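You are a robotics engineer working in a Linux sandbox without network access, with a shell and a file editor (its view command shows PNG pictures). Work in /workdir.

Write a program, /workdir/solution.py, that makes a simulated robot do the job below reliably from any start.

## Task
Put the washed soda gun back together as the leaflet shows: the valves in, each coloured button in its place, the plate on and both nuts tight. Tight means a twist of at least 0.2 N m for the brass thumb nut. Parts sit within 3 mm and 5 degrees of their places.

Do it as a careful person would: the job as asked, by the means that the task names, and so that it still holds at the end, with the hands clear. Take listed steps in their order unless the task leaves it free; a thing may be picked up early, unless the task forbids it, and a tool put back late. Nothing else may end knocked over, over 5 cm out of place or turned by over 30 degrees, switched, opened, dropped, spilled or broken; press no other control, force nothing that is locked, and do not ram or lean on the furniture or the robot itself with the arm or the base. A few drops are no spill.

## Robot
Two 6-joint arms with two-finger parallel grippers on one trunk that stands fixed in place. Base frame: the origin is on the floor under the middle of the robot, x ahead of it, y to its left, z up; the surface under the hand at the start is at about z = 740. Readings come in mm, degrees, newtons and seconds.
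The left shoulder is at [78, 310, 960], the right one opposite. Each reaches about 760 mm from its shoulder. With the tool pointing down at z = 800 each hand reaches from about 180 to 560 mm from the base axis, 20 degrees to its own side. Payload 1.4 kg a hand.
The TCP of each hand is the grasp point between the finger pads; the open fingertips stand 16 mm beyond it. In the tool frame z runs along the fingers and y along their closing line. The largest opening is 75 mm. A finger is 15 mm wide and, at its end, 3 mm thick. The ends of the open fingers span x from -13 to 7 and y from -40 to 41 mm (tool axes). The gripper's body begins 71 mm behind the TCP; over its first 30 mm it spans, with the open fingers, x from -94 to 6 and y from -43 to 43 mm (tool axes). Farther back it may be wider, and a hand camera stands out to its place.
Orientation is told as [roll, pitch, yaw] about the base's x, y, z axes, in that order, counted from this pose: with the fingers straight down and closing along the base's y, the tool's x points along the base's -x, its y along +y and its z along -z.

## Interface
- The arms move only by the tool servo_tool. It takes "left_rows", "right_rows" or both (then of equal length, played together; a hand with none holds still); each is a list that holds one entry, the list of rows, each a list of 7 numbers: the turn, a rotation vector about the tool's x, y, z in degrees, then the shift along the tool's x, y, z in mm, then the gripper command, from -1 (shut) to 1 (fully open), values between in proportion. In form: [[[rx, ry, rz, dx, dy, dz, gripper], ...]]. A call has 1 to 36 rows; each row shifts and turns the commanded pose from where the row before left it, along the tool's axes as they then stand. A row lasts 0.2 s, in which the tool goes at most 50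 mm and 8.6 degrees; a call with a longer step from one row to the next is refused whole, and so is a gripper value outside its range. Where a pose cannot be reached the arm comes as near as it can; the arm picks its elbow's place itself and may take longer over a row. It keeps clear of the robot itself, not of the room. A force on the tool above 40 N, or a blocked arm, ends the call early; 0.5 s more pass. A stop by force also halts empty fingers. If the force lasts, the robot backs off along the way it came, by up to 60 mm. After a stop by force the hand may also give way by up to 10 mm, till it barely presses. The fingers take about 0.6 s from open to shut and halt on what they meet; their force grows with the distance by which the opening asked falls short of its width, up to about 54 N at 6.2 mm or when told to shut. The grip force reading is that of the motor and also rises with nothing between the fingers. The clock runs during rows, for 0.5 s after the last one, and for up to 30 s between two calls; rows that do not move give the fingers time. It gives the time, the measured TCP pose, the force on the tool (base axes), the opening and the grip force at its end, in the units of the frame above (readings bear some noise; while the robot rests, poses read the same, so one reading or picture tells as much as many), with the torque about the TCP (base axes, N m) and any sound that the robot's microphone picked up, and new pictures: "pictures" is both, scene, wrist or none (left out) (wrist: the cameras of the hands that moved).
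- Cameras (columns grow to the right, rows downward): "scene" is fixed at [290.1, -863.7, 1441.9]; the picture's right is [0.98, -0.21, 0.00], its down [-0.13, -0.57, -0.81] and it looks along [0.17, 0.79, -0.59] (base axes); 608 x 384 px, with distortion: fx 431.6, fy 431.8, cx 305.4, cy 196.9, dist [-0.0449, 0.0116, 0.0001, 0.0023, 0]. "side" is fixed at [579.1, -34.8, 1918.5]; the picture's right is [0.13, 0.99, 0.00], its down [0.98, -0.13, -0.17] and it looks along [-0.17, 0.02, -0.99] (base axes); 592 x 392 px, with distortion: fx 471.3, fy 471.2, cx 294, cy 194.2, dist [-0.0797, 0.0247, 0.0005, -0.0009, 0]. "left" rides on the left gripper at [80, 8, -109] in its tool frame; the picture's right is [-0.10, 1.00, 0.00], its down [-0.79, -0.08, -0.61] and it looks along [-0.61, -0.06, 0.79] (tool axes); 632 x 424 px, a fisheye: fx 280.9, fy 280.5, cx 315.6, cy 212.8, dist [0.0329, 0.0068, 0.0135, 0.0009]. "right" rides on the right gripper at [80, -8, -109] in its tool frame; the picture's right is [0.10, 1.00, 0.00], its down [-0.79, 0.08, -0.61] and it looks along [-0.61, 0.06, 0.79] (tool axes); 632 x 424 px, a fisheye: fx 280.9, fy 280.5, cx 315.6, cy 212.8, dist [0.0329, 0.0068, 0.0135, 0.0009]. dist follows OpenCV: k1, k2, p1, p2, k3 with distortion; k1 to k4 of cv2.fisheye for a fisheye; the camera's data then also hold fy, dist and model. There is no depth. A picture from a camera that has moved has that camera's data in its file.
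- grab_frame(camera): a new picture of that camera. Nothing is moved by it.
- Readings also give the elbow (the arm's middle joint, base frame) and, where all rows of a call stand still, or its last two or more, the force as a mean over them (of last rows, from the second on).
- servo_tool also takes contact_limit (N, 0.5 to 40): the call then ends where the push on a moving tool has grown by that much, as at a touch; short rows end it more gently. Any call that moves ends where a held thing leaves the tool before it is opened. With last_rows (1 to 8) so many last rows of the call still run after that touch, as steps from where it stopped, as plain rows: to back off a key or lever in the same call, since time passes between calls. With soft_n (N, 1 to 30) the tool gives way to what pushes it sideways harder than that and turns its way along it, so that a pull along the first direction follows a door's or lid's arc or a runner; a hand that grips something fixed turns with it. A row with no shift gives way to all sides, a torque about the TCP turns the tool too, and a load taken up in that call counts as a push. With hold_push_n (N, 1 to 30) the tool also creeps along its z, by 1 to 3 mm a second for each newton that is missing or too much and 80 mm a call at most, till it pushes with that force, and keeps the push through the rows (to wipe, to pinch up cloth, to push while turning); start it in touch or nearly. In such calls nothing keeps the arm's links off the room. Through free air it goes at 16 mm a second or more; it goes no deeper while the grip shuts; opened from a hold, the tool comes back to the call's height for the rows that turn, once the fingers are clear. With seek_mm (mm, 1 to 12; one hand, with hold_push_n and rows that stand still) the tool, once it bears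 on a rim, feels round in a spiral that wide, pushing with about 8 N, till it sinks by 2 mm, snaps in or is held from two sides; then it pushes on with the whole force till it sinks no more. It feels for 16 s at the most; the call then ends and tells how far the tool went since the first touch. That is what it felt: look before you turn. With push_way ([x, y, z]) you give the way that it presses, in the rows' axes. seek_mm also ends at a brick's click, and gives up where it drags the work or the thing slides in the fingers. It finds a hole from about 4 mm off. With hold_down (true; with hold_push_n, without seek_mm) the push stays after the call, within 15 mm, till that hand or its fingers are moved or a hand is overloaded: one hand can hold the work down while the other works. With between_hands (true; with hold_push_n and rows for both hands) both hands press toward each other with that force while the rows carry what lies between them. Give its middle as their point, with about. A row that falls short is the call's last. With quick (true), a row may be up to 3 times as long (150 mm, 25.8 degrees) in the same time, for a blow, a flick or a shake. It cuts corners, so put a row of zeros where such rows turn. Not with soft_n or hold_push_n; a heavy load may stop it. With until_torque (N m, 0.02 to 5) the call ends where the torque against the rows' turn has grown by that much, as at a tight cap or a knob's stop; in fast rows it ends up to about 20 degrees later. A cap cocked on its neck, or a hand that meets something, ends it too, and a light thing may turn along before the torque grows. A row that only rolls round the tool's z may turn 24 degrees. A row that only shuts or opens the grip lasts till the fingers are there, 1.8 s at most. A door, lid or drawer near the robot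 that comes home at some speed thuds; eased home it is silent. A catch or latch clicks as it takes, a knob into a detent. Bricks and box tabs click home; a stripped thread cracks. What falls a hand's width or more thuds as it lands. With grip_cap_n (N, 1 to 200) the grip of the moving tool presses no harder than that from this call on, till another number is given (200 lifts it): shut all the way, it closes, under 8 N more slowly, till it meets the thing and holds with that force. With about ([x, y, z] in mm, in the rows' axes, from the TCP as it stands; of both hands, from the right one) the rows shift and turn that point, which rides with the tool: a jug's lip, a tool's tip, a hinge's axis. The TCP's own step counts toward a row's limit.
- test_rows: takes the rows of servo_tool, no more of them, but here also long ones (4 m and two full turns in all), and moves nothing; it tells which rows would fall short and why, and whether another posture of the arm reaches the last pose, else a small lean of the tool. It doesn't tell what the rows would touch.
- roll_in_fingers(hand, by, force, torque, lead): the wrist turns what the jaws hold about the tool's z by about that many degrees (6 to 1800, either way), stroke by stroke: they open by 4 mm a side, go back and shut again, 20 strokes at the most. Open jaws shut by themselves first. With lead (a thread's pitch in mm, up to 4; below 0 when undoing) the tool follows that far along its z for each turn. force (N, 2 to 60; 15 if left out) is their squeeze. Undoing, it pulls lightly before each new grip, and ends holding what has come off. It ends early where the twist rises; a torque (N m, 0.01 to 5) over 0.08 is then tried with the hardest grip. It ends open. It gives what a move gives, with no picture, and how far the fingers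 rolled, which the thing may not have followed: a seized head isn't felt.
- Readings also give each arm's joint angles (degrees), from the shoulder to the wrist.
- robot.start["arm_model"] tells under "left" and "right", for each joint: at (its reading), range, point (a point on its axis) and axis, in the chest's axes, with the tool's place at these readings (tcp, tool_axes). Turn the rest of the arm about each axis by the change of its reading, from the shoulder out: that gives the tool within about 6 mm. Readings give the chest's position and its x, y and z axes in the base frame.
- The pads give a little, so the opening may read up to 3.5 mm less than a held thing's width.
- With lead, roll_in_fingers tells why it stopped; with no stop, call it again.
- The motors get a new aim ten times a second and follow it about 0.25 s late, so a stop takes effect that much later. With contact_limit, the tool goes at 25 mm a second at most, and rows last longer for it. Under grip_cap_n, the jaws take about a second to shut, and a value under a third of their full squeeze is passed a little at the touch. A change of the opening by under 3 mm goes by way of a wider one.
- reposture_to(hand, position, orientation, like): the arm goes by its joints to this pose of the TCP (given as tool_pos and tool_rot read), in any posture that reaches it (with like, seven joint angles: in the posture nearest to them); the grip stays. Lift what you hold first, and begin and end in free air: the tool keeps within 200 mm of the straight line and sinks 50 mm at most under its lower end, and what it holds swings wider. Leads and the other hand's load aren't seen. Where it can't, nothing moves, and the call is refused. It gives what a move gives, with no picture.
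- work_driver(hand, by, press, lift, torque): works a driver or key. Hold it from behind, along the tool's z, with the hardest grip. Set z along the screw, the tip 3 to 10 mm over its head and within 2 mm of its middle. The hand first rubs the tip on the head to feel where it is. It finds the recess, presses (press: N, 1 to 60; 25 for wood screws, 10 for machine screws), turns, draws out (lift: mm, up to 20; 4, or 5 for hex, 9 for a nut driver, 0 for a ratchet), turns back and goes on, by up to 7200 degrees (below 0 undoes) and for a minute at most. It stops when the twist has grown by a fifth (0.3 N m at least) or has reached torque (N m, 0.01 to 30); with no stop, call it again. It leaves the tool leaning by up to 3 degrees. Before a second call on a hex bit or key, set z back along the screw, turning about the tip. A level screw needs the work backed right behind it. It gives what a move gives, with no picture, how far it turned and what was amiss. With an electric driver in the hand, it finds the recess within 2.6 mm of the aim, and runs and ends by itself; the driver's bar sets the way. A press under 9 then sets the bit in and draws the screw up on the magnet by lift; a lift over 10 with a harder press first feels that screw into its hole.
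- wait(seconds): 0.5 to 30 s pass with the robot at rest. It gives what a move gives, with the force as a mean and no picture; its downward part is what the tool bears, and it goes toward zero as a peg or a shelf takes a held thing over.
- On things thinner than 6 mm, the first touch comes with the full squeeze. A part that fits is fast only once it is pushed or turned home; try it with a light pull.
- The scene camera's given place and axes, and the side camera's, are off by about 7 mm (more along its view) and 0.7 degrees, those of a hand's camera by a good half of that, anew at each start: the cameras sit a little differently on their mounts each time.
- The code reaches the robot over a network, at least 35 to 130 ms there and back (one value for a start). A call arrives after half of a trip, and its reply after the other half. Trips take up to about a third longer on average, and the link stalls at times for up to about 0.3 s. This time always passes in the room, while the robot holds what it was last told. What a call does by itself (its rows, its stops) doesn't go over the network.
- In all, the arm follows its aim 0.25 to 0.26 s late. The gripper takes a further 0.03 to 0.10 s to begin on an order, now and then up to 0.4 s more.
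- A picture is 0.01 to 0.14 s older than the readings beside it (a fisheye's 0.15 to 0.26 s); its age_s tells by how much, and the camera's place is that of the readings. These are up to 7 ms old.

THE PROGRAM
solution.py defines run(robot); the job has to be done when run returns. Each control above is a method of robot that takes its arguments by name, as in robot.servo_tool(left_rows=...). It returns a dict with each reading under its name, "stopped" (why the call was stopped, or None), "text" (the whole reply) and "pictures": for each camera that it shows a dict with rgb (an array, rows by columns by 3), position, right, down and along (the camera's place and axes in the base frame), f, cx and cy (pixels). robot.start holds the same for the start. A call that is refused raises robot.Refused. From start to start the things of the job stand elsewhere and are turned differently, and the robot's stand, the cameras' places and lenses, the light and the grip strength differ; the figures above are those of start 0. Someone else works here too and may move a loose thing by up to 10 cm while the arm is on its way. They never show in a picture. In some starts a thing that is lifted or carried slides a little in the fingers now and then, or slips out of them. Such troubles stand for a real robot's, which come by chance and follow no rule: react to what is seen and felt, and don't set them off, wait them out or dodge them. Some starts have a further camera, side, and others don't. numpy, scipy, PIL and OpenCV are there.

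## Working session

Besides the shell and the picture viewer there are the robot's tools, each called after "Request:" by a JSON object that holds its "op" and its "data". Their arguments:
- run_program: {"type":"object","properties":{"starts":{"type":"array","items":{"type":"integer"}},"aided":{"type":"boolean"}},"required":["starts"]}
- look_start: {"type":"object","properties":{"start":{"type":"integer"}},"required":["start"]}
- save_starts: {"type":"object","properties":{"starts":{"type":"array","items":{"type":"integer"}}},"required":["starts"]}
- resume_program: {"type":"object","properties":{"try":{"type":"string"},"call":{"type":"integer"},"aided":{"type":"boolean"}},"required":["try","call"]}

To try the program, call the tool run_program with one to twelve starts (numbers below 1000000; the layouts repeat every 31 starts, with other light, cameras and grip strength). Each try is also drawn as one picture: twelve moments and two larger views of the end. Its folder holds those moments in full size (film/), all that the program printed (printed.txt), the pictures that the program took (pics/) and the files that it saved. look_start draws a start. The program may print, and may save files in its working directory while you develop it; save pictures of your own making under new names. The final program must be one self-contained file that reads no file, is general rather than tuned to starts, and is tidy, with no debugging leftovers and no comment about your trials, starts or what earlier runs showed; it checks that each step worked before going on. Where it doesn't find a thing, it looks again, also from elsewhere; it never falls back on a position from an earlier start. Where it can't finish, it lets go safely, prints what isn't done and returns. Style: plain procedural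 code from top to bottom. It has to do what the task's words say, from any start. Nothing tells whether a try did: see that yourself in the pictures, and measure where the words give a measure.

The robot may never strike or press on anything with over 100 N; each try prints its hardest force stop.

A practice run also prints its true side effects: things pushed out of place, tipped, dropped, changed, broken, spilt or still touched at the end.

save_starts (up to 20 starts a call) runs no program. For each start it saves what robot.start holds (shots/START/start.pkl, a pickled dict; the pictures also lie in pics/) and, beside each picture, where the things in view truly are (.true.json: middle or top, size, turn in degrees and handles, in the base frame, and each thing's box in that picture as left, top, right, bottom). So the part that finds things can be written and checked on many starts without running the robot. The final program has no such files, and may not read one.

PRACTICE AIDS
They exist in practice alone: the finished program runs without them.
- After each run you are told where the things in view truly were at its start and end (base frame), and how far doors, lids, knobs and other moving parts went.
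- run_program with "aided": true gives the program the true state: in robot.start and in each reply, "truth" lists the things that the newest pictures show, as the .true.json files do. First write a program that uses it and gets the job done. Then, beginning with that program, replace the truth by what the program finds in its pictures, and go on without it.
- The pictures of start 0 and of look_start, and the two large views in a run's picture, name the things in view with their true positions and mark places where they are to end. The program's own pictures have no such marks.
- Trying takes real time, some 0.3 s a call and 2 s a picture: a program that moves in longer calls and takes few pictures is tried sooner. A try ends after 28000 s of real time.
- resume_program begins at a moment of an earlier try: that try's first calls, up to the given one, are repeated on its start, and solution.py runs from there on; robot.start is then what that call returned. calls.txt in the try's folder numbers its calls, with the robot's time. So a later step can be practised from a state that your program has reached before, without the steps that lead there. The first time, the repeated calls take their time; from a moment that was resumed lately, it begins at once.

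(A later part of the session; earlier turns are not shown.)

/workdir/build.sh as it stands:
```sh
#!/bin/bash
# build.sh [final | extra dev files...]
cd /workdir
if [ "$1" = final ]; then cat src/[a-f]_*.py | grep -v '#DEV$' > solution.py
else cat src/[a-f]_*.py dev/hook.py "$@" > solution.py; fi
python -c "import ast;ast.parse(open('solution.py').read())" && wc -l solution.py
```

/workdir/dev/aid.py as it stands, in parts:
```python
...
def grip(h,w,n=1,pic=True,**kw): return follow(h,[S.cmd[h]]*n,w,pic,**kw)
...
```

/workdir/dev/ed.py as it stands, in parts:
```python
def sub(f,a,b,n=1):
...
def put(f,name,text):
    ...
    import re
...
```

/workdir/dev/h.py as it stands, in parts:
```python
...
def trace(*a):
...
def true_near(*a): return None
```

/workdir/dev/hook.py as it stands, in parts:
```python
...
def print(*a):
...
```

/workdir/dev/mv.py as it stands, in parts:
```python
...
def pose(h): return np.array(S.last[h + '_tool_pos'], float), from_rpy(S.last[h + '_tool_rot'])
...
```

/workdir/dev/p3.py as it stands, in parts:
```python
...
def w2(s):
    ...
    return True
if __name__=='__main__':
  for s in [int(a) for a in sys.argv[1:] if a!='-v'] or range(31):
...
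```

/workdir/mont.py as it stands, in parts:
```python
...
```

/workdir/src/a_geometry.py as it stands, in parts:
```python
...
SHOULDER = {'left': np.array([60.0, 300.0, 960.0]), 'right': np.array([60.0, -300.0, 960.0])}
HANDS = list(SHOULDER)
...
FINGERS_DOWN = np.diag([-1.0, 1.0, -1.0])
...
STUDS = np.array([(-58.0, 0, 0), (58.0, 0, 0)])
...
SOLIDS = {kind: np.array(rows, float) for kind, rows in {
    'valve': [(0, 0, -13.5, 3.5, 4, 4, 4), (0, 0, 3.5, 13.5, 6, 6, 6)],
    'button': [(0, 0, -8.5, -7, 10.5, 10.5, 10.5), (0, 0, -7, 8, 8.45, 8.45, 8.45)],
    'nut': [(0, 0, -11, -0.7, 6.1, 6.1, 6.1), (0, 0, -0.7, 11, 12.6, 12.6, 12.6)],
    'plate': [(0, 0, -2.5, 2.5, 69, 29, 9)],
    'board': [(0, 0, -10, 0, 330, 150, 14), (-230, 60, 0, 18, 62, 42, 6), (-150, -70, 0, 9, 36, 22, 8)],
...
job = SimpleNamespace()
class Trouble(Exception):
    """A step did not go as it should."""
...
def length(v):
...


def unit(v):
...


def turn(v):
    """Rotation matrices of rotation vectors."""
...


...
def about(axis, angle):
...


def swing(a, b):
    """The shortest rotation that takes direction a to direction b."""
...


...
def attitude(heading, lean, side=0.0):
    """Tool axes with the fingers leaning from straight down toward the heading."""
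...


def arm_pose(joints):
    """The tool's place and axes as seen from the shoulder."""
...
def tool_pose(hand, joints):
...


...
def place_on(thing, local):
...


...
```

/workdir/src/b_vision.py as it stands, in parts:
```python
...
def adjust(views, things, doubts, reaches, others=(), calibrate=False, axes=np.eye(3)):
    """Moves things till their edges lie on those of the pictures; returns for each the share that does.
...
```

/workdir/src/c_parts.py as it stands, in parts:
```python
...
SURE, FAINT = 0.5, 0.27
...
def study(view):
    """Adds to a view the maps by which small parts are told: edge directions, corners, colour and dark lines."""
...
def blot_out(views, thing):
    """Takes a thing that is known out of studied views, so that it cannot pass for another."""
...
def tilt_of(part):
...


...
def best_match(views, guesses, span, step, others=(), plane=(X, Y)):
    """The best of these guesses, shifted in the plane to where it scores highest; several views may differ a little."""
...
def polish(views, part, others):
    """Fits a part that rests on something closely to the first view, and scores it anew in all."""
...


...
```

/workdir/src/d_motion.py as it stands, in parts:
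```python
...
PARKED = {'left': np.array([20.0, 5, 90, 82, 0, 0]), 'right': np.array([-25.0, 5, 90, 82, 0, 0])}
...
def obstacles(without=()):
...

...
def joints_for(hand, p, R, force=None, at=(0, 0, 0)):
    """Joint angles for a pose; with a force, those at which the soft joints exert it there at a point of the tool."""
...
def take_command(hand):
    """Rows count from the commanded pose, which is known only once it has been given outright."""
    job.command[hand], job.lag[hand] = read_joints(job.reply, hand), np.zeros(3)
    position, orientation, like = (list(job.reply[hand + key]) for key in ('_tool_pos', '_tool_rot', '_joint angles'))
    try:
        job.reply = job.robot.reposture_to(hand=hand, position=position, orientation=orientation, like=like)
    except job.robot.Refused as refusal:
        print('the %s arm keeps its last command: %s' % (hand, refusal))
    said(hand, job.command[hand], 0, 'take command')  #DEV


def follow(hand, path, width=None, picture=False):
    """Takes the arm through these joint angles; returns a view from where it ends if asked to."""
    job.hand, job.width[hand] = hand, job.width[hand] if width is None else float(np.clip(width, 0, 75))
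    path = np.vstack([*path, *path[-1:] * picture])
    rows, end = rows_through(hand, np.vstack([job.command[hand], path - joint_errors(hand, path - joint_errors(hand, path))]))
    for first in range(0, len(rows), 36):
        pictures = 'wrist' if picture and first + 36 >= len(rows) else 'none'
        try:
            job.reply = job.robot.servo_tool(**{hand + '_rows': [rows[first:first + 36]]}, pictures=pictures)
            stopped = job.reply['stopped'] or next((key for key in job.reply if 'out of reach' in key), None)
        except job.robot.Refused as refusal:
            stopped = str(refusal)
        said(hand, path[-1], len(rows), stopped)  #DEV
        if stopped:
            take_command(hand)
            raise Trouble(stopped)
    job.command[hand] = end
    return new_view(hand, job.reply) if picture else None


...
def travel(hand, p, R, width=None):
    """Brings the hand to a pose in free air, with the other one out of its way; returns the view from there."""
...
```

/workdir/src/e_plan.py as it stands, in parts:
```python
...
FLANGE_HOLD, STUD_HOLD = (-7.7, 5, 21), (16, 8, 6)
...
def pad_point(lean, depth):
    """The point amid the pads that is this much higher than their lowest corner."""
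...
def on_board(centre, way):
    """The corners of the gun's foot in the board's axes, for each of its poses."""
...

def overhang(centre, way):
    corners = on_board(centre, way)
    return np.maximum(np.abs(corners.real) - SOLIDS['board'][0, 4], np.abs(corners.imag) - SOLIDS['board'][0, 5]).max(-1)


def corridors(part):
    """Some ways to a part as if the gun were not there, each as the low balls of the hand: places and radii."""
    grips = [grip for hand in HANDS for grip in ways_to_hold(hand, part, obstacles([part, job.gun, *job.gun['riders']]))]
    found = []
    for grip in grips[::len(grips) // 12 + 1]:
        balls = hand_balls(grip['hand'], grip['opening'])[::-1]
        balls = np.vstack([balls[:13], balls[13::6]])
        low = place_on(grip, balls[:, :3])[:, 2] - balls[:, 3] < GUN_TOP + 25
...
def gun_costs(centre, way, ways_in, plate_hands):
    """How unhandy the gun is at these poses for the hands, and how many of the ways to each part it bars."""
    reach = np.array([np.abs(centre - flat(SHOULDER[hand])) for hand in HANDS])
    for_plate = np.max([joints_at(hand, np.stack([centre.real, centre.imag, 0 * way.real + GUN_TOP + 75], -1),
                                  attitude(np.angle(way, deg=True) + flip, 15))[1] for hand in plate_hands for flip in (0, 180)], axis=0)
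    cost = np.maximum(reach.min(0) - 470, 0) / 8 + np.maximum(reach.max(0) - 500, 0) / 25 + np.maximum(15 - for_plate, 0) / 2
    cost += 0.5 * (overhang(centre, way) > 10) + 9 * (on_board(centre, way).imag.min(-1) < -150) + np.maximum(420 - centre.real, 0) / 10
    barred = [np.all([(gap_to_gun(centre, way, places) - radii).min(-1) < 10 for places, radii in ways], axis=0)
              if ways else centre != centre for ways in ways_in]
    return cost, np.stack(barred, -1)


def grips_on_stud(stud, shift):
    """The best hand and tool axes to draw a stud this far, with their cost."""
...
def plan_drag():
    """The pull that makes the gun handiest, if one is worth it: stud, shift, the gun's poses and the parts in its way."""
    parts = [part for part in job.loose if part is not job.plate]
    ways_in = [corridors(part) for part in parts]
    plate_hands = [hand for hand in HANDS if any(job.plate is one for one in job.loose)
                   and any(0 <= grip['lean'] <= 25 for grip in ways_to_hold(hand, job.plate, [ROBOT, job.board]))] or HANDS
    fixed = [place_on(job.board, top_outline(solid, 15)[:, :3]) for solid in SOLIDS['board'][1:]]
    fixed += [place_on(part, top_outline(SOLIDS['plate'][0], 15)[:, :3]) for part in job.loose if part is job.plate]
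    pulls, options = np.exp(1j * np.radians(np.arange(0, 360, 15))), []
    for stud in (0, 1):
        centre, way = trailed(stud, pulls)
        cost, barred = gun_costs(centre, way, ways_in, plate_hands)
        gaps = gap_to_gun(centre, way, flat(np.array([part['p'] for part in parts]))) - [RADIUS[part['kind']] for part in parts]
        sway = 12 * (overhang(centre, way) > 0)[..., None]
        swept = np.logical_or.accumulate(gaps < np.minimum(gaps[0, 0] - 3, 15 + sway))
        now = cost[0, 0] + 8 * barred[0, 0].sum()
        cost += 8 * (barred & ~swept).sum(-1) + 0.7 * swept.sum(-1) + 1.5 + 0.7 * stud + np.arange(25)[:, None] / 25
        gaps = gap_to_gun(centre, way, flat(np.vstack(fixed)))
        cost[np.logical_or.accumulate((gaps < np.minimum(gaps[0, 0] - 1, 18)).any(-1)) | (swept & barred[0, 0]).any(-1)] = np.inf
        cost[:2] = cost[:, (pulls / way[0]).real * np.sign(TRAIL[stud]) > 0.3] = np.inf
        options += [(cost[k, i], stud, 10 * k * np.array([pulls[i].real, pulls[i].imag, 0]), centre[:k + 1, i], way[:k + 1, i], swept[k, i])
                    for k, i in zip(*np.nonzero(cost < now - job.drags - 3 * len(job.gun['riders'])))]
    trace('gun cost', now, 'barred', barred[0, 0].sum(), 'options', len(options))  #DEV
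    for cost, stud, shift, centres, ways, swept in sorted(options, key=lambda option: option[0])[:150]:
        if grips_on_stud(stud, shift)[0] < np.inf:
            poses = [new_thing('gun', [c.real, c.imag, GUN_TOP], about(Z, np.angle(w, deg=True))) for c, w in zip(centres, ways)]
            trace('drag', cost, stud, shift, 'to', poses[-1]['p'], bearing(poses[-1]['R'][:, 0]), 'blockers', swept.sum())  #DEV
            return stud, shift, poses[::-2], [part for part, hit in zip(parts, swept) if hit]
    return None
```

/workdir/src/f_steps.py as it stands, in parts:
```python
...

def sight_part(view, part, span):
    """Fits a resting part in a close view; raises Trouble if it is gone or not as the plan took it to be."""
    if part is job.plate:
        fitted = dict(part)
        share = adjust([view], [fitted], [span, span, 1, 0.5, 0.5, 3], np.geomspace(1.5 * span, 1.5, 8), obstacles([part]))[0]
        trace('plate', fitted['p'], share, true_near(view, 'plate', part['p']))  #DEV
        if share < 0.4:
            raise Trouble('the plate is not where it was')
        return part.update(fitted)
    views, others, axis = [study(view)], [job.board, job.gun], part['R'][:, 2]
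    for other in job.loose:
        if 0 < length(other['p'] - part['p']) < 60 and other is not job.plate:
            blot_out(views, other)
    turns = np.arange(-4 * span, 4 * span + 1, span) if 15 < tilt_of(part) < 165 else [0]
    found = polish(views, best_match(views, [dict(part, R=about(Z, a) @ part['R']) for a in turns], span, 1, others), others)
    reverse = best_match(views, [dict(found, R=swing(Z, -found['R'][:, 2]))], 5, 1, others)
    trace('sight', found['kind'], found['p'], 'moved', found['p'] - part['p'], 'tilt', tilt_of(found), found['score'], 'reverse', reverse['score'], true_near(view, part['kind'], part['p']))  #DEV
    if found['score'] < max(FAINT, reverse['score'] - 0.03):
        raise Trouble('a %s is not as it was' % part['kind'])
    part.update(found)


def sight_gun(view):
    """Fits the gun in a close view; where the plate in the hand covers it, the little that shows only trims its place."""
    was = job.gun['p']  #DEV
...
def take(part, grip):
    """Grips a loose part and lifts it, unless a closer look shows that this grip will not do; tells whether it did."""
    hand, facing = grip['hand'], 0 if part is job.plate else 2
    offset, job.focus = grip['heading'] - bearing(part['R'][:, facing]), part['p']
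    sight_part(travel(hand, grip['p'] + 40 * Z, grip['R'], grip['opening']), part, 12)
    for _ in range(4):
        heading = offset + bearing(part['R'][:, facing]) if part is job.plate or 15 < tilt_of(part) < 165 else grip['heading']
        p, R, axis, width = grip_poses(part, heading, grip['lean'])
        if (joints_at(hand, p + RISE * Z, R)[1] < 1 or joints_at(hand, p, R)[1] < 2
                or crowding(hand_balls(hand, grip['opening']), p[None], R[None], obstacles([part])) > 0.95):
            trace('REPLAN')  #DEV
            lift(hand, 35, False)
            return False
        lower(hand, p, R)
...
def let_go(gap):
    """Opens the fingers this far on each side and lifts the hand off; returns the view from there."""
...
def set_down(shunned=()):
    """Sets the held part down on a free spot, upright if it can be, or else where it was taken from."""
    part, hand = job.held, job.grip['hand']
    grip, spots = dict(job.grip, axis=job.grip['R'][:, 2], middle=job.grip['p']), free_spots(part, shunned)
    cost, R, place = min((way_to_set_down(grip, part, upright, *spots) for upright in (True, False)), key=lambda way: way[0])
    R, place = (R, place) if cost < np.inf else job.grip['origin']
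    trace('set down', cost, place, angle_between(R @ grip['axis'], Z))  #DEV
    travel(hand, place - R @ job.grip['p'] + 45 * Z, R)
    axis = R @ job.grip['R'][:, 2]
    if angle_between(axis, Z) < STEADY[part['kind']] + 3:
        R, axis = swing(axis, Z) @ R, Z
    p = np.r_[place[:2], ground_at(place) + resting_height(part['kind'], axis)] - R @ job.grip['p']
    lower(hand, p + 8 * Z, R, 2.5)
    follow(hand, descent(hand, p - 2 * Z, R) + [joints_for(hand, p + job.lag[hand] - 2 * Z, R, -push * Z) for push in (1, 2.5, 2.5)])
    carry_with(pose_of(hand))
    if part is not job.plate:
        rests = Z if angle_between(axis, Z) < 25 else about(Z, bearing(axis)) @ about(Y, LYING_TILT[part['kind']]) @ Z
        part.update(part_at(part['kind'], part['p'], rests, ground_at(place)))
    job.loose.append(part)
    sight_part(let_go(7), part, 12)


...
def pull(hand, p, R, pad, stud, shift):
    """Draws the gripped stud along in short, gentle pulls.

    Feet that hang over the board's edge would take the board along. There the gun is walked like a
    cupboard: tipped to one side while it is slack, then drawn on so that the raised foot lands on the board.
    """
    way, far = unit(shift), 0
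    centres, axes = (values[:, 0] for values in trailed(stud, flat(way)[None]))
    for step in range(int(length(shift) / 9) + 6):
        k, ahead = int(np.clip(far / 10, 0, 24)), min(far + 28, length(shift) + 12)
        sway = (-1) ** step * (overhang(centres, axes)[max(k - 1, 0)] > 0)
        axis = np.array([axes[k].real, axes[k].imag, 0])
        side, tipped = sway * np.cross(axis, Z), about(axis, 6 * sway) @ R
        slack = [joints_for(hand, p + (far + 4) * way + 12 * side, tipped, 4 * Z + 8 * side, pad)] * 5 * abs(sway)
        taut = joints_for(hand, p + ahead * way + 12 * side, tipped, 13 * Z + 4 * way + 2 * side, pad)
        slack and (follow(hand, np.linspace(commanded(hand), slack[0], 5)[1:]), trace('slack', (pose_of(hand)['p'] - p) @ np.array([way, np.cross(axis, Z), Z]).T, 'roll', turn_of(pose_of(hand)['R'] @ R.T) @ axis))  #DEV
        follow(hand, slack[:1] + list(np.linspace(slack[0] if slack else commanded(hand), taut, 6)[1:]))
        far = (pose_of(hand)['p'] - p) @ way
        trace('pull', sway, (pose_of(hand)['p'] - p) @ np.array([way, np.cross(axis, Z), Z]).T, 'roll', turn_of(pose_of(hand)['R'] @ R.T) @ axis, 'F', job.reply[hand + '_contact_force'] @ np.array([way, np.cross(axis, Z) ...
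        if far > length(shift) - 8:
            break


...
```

```bash
cd /workdir/dev && python - <<'EOF'
from ed import *
sub('d',"path = np.vstack([*path, *path[-1:] * picture])","path = np.vstack([*path] + [path[-1]] * picture)")
EOF
cat > mock.py <<'EOF'
from p3 import *
class Mock:
    class Refused(Exception): pass
    def __init__(s):
        s.pose={h:arm_pose(job.command[h]) for h in HANDS}; s.w={h:8 for h in HANDS}; s.t=0
    def reply(s):
        r=dict(stopped=None,clock=s.t)
        for h in HANDS:
            p,R=s.pose[h]; r[h+'_tool_pos']=p+SHOULDER[h]; r[h+'_tool_rot']=Rotation.from_matrix(R@FINGERS_DOWN).as_euler('xyz',degrees=True)
            r[h+'_width']=s.w[h]; r[h+'_contact_force']=np.zeros(3); r[h+'_moment']=np.zeros(3); r[h+'_joint angles']=[0]*7
        return r
    def servo_tool(s,pictures=None,**k):
        (key,(rows,)),=k.items(); h=key[:-5]; p,R=s.pose[h]
        for r in rows:
            assert length(r[3:6])<=50 and length(r[:3])<=8.6
            p,R=p+R@r[3:6],R@turn(r[:3]); s.w[h]=max(5,(r[6]+1)*37.5); s.t+=.2
        s.t+=.5; s.pose[h]=p,R; return s.reply()
def said(hand,goal,rows,stopped): trace('  .',hand,rows,tool_pose(hand,goal)[0].round(1),goal.round(1))
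def start_at(hand,p,R):
    job.command={h:PARKED[h].copy() for h in HANDS}; job.command[hand]=joints_for(hand,p,R); job.width={h:0 for h in HANDS}
    job.lag={h:np.zeros(3) for h in HANDS}; job.robot=Mock(); job.reply=job.robot.reply()
import h as _h; _h.said=said
if __name__=='__main__':
    w2(int(sys.argv[1])); stud,shift,poses,_=plan_drag(); _, hand, (heading, lean) = grips_on_stud(stud, shift)
    R, pad = attitude(heading, lean), pad_point(lean, STUD_HOLD[1]); p = place_on(job.gun, STUDS[stud] + STUD_HOLD[0] * Z) - R @ pad
    print(p,heading,lean,shift); start_at(hand,p,R); pull(hand,p,R,pad,stud,shift)
EOF
python mock.py 6 -v | cut -c1-170 | head -40
```

```text
    gun cost 92.28 barred 0 options 175
    drag 13.16 1 [-183.53   49.18    0.  ] to [431.78  16.84 838.  ] 170.08 blockers 1
[554.41 -24.52 862.59] 30 30.0 [-183.53   49.18    0.  ]
      . right 4 [549.9  51.4 900. ] [35.2 57.2 44.7 41.4  1.6  1.3]
    slack [24.   75.94 37.36] roll -4.73
      . right 6 [533.7  35.7 929.3] [36.  48.6 54.  40.2 -2.8  2.2]
    pull 1 [35.54 62.08 66.74] roll -2.17 F [0. 0. 0.] over 55.02
      . right 4 [531.2 -69.5 869.3] [26.5 41.6 77.4 30.3 -1.3  0.6]
    slack [ 10.75 -44.22   6.71] roll 0.39
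      . right 6 [508.4   2.4 920.4] [31.7 34.6 81.8 22.5  6.5  4.7]
    pull -1 [51.46 28.42 57.83] roll -12.24 F [0. 0. 0.] over 23.55
      . right 4 [509.5  63.9 903.5] [38.9 47.4 62.  32.8 -0.7  5.2]
    slack [66.33 88.03 40.85] roll -6.33
      . right 6 [486.2  49.6 924.5] [40.3 40.9 67.9 34.9 -4.6  6.4]
    pull 1 [85.05 73.51 61.92] roll -3.53 F [0. 0. 0.] over 3.27
      . right 5 [456.3  38.1 918.6] [40.2 31.7 85.2 24.4 -1.3  8.9]
    pull 0 [110.97  56.68  55.97] roll -8.63 F [0. 0. 0.] over -23.7
      . right 5 [430.7  45.7 916.5] [43.  28.7 90.1 22.6 -2.7 11.4]
    pull 0 [137.69  57.52  53.85] roll -9.08 F [0. 0. 0.] over 5.13
      . right 4 [417.3 -38.8 858.3] [ 37.7  27.  102.6  22.3  -6.1   9.2]
    slack [128.73 -30.96  -4.23] roll 1.43
      . right 6 [404.1  33.8 910.6] [ 43.   21.4 103.9  12.9  -0.1  13.7]
    pull -1 [160.3   39.53  47.94] roll -13.95 F [0. 0. 0.] over 25.23
      . right 4 [415.6  92.1 907.1] [48.6 34.2 83.8 23.6 -6.5 15.1]
    slack [164.3   94.45  44.49] roll -9.09
      . right 6 [381.8  79.8 916.5] [51.3 29.6 86.9 29.1 -9.  17.1]
    pull 1 [193.8   77.24  53.86] roll -5.37 F [0. 0. 0.] over 55.11
```

```bash
cd /workdir && for s in 24 19; do echo == $s; grep -n -B9 "PRINT.*not as it was" runs/029_start$s/log.txt | sed 's/  */ /g' | cut -c1-230; done; grep -h "take miss" runs/029_start*/log.txt | sed 's/.*miss//' | tr -d '[]' | python -c "
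import sys,numpy as np
a=np.array([l.split() for l in sys.stdin],float); print(len(a),a.mean(0),a.std(0))"; grep -h "calibrate" runs/029_start*/log.txt | awk 'NR%3==0' | sed 's/  */ /g' | cut -c1-250
```

```text
== 24
178-154/62 view 29
179-154/62 sight nut [428.03 93.23 760.87] moved [ 0.57 -0.56 -0.08] tilt 0.01 0.75 reverse 0.38 ('brass ', [402.0, 74.0, 762.0], 'tilt', 12, 'yaw', 75.0)
180-157/62 . 46 r 9 [426.1 91.5 780. ] off [-0.2 4.3 9.3] F [1.3, 0.8, -0.4] Mz 0.01 w 37.1 
181-157/62 lower miss [-0.4 -0.66 -2.35] had [0.6 0.56 0.42]
182-159/62 . 47 r 9 [426.9 90.2 778.2] off [0.7 3.2 8.3] F [-2.1, -1.6, 0.5] Mz -0.04 w 37.1 
183-159/62 lower miss [-1.19 0.64 -0.57] had [ 0.45 0.33 -0.4 ]
184-160/62 . 48 r 2 [426.5 90.5 778.5] off [-0.4 0.3 0.3] F [0.7, 0.6, -1.0] Mz 0.01 w 37.1 
185-160/62 view 30
186-160/62 sight nut [435.39 88.37 760.83] moved [ 7.35 -4.86 -0.03] tilt 0.0 -0.24 reverse -0.25 ('brass ', [429.0, 27.0, 761.0], 'tilt', 0, 'yaw', -144.0)
187:160/62 PRINT valve 1: a nut is not as it was
== 19
152-138/33 RELAY button [625.74 -49.37 748.4 ] 0.01 right 29.64 45.0
153-142/33 . 43 r 12 [620.2 -52.6 807.8] off [1. 0.4 5.1] F [-2.5, -2.2, 0.2] Mz -0.03 w 29.3 
154-142/33 view 29
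155-142/34 sight button [628.15 -47.6 748.27] moved [ 2.41 1.77 -0.12] tilt 0.01 0.77 reverse 0.41 ('red gu', [641.0, -48.0, 748.0], 'tilt', 0, 'yaw', -129.0)
156-145/34 . 44 r 9 [621.8 -52.6 762.6] off [1.7 2.1 8.6] F [0.9, -0.1, 0.2] Mz 0.01 w 29.3 
157-145/34 lower miss [-0.16 1.34 -0.02] had [ 0.25 0.76 -0.29]
158-146/34 . 45 r 2 [621.8 -51.9 763.3] off [-0.1 0.7 0.7] F [-0.4, -0.1, 0.0] Mz 0.0 w 29.3 
159-146/34 view 30
160-146/34 sight button [631.98 -47.52 748.45] moved [3.84 0.07 0.17] tilt 0.02 0.15 reverse 0.28 ('red gu', [641.0, -48.0, 748.0], 'tilt', 0, 'yaw', -129.0)
161:146/34 PRINT valve 1: a button is not as it was
57 [ 1.07649123 -0.68070175 -0.21087719] [1.48571383 1.33756634 0.98582636]
84/19 calibrate [0.68 0.81 0.63] gun [549.59 74.59 838.02] -11.47 [-0.23 -0.03 -0.03 0.24 1.36 1.42 -1.43 1.1 0.67 -0.08 0.18 -0. ] [ 0.16 0.06 0.27 0.12 0.37 3.12 2.12 -1.27 0.79 0.02 -0.06 0. ]
85/18 calibrate [0.68 0.76 0.56] gun [552.56 39.23 838.76] 92.49 [ 0.08 0.01 0.08 -2.07 -0.45 0.28 -7.72 1.19 1.39 0. -0.08 0. ] [-0.24 0.1 0.19 1.7 0.23 1.23 7.93 -1.28 0.31 -0.04 -0. -0. ]
82/17 calibrate [0.71 0.84 0.48] gun [562.13 -7.37 837.76] 19.18 [ 0.01 0.01 0.28 -0.11 -1.18 0.31 -0.85 0.04 0.36 0.03 -0.13 0. ] [-0.05 0.05 0.15 1.49 -1.77 0.85 2.69 0.02 0.39 0.03 0.02 -0. ]
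104/19 calibrate [0.65 0.75 0.54] gun [476.65 99.38 839.01] -73.82 [ 0.01 0.18 0.26 2.97 -0.32 3.32 3.03 -0.59 0.08 0.1 -0.04 0. ] [ 0.02 0.06 0.29 1.75 -0.19 -1.65 -2.53 0.56 1.01 -0. -0.07 0. ]
90/18 calibrate [0.68 0.76 0.5 ] gun [587.26 29.65 837.31] -1.04 [ 0.04 0.16 0.2 4.37 0.55 0.14 2.76 0.12 -0.04 -0.01 -0.01 0. ] [ 0.02 0.14 0.3 2.93 -0.3 -0.73 -3.24 -0.11 -0.25 0.01 -0.1 0. ]
91/18 calibrate [0.68 0.74 0.57] gun [535.63 66.9 835.74] 134.19 [-0.07 0.09 0.08 0.04 0.21 0.35 -9.61 2.01 1.52 0.02 0.04 -0. ] [-0.13 0.17 0.28 4.79 1.04 0.41 11.26 -2.16 -1.61 -0.13 0.08 -0. ]
92/17 calibrate [0.7 0.78 0.48] gun [583.97 -7.22 836.83] -3.91 [-0. 0.11 0.28 4.39 -0.08 -0.12 8.01 -0.48 -1.24 0.05 0.06 0. ] [ 0.14 0.1 -0.16 1.69 -1.12 -1.71 -7.26 0.42 -0.87 -0.05 0.08 0. ]
91/19 calibrate [0.71 0.78 0.64] gun [ 560.19 -192.15 837.07] 121.95 [ 0.01 0.03 0.1 1.21 1.33 -1.69 -0.35 1.29 -0.07 0.02 0.04 0. ] [-0.02 0.06 0.31 -0.06 1.05 -0.87 -0.04 -1.37 0.11 -0.05 -0.04 -0. ]
83/18 calibrate [0.69 0.77 0.52] gun [607.96 -42.01 837.37] 167.41 [ 0.11 -0.02 0.02 -1.38 -0.36 0.42 1.64 0.93 1.04 -0.01 0.02 0. ] [-0.08 0.09 -0.15 -2.23 -0.18 1.01 -2.37 -1.01 0.67 -0.02 -0.03 -0. ]
84/17 calibrate [0.65 0.81 0.51] gun [610.45 -19.72 837.27] -173.93 [ 0.01 0.19 0.21 3.72 -0.9 1.36 8.96 0.52 -0.52 0.05 0.01 0. ] [ 0.17 0.12 0.26 -0.78 -0.68 -3.05 -8.82 -0.53 0.66 -0.04 -0.21 0. ]
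97/18 calibrate [0.68 0.73 0.44] gun [587.05 34.52 837.47] 4.77 [ 0.42 0.16 -0.1 -1.1 -1.16 0.68 5.23 3.24 0.35 -0. -0.14 0. ] [-0.33 0.01 0.07 -4.11 0.79 4.68 -6.29 -3.25 2.53 0.06 -0.01 -0. ]
87/19 calibrate [0.65 0.76 0.53] gun [543.51 163.06 835.78] -173.76 [ 0.21 -0.05 0.48 0.07 0.14 -1.1 0.37 1.05 0.73 -0.03 -0.11 0. ] [-0.22 0.04 0.18 -0.19 1.13 0.31 0.05 -1.16 1.15 -0.01 -0.1 -0. ]
```

```bash
cd /workdir/dev && rm -f ../v/a.png && python s2.py 029_start19:29 029_start19:30 && cat s2.py s3.py
```

```text
from r import *
# s2.py run:n run:n ... whole views with things drawn
ims=[]
for a in sys.argv[1:]:
    run,n=a.split(':'); n=int(n)
    v,st=rview(run,n)
    try: st2=rview(run,n+1)[1]
    except Exception: st2=st
    restore(st); aim(v); T=list(st['loose'])+[st['gun'],st['board']]
    if st['held']: T.append(new_thing(st['held']['kind'],place_on(v,st['grip']['p']),v['R']@st['grip']['R']))
    im=draw(v,T,1,mask=False) if os.environ.get('RAW') is None else v['rgb'][...,::-1].copy()
    cv2.putText(im,a,(2,14),0,.5,(0,0,255)); ims.append(im)
mont(ims,2,'/workdir/v/a.png')
from r import *
# s3.py run:n ... crops round the TCP
ims=[]; sc=int(os.environ.get('SC',3))
for a in sys.argv[1:]:
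    run,n=a.split(':'); n=int(n); v,st=rview(run,n)
    try: st2=rview(run,n+1)[1]
    except Exception: st2=st
    restore(st); aim(v); T=[t for t in st2['loose'] if length(t['p']-v['p'])<90]+[st2['gun']]
    if st2['held'] and st['held']: T.append(new_thing(st2['held']['kind'],place_on(v,st2['grip']['p']),v['R']@st2['grip']['R']))
    im=draw(v,T,sc,mask=False); raw=cv2.resize(v['rgb'][...,::-1],None,fx=sc,fy=sc,interpolation=cv2.INTER_CUBIC)
    x,y=(project(v,place_on(v,[2,0,22]))*sc).astype(int); sl=np.s_[max(0,y-130):y+110,x-110:x+110]
    o=np.vstack([raw[sl],im[sl]]); cv2.putText(o,a[4:],(2,14),0,.5,(0,0,255)); ims.append(o)
mont(ims,6,'/workdir/v/a.png')
```

View /workdir/v/a.png

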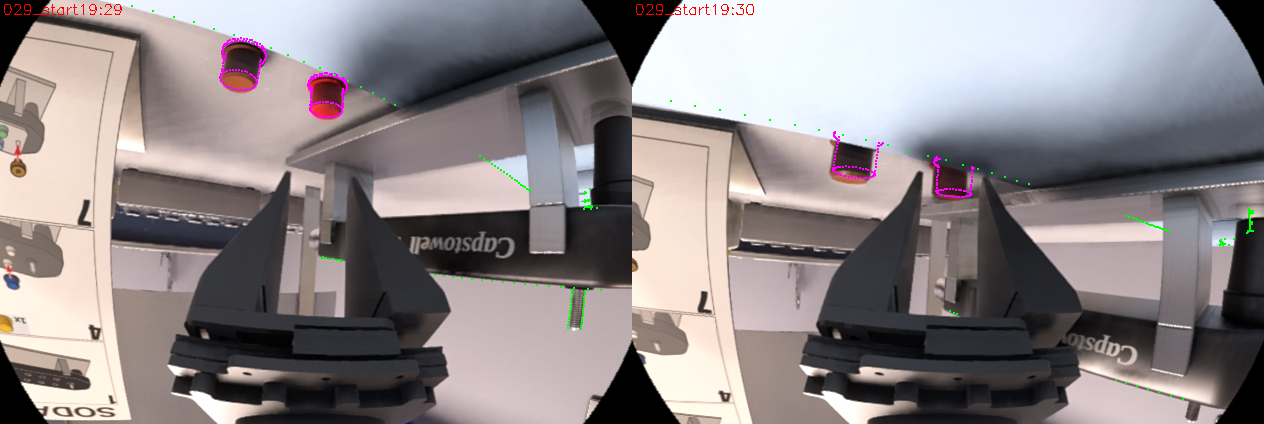

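```bash
cd /workdir/dev && python - <<'EOF'
from ed import *
put('e','overhang','''
def overhang(centre, way):
    """How far each corner of the gun's foot is beyond the board's edge."""
    corners = on_board(centre, way)
    return np.maximum(np.abs(corners.real) - SOLIDS['board'][0, 4], np.abs(corners.imag) - SOLIDS['board'][0, 5])


def climbing(centres, ways):
    """Tells for each of the gun's poses on its way whether a foot is about to come up onto the board."""
    over = overhang(centres, ways)
    return ((over > -10) & (over < 45) & (np.gradient(over, axis=0) < -0.5) & (over[0] > 0)).any(-1)
''')
sub('e','0.5 * (overhang(centre, way) > 10)','0.5 * (overhang(centre, way).max(-1) > 10)')
sub('e','''        sway = 12 * (overhang(centre, way) > 0)[..., None]
        swept = np.logical_or.accumulate(gaps < np.minimum(gaps[0, 0] - 3, 15 + sway))
''','''        swept = np.logical_or.accumulate(gaps < np.minimum(gaps[0, 0] - 3, 15 + 12 * climbing(centre, way)[..., None]))
''')
sub('f','''        sway = (-1) ** step * (overhang(centres, axes)[max(k - 1, 0)] > 0)
''','''        sway = (-1) ** step * int(climbing(centres, axes)[k])
''')
sub('f',"overhang(centres, axes)[k])  #DEV","overhang(centres, axes)[k].round())  #DEV")
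put('f','sight_part','''
def sight_part(view, part, span):
    """Fits a resting part in a close view; tells whether it is there and as the plan took it to be."""
    if part is job.plate:
        found = dict(part)
        there = adjust([view], [found], [span, span, 1, 0.5, 0.5, 3], np.geomspace(1.5 * span, 1.5, 8), obstacles([part]))[0] > 0.4
        trace('plate', found['p'], there, true_near(view, 'plate', part['p']))  #DEV
    else:
        views, others = [study(view)], [job.board, job.gun]
        for other in job.loose:
            if 0 < length(other['p'] - part['p']) < 60 and other is not job.plate:
                blot_out(views, other)
        turns = np.arange(-4 * span, 4 * span + 1, span) if 15 < tilt_of(part) < 165 else [0]
        found = polish(views, best_match(views, [dict(part, R=about(Z, a) @ part['R']) for a in turns], span, 1, others), others)
        reverse = best_match(views, [dict(found, R=swing(Z, -found['R'][:, 2]))], 5, 1, others)
        trace('sight', found['kind'], found['p'], 'moved', found['p'] - part['p'], 'tilt', tilt_of(found), found['score'], 'reverse', reverse['score'], true_near(view, part['kind'], part['p']))  #DEV
        there = found['score'] > max(FAINT, reverse['score'] - 0.03)
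        # A glancing view tells little of the part's distance.
        sight = unit(part['p'] - view['eye'])
        found['p'] = found['p'] - sight * [1, 1, 0] * ((found['p'] - part['p']) @ sight) * max(0, 1 - (sight[2] / 0.35) ** 2)
    if there:
        part.update(found)
    return there
''')
sub('f','''    sight_part(travel(hand, grip['p'] + 40 * Z, grip['R'], grip['opening']), part, 12)
''','''    if not sight_part(travel(hand, grip['p'] + 40 * Z, grip['R'], grip['opening']), part, 12):
        raise Trouble('a %s is not where it was' % part['kind'])
''')
sub('f','''    sight_part(let_go(7), part, 12)
''','''    if not sight_part(let_go(7), part, 12):
        raise Trouble('a %s has not stayed as it was set down' % part['kind'])
''')
EOF
python mock.py 6 -v | grep -v "  \. " | cut -c1-170 | head -20
cat > cap.py <<'EOF'

class Enough(Exception): pass
def fit(seat): raise Enough
_drag = drag_gun
def drag_gun(*a):
    if job.drags > 2: raise Enough
    return _drag(*a)
_run = run
def run(robot):
    try: _run(robot)
    except Enough: print('capped', len(job.gun['riders']))
EOF
cd .. && ./build.sh dev/cap.py
```

```text
    gun cost 92.28 barred 0 options 175
    drag 13.16 1 [-183.53   49.18    0.  ] to [431.78  16.84 838.  ] 170.08 blockers 1
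[554.41 -24.52 862.59] 30 30.0 [-183.53   49.18    0.  ]
    pull 0 [24.64 39.5  64.77] roll -6.74 F [0. 0. 0.] over [  55.   46. -110. -101.]
    slack [ -2.29 -48.01   8.17] roll 0.35
    pull -1 [39.87 25.48 59.13] roll -11.99 F [0. 0. 0.] over [ 34.  29. -88. -84.]
    slack [57.56 86.67 39.71] roll -5.83
    pull 1 [74.18 72.87 62.85] roll -3.14 F [0. 0. 0.] over [ 24.  21. -78. -75.]
    pull 0 [99.84 55.56 57.  ] roll -8.45 F [0. 0. 0.] over [-19. -15. -36. -40.]
    pull 0 [126.15  58.44  54.75] roll -8.85 F [0. 0. 0.] over [-40. -33. -15. -22.]
    pull 0 [153.43  58.77  52.73] roll -9.29 F [0. 0. 0.] over [-71. -61.  15.   5.]
    pull 0 [181.82  58.42  50.99] roll -9.67 F [0. 0. 0.] over [-102.  -89.   45.   32.]
    pull 0 [203.33  56.68  49.77] roll -9.95 F [0. 0. 0.] over [-132. -117.   75.   60.]
1968 solution.py
```

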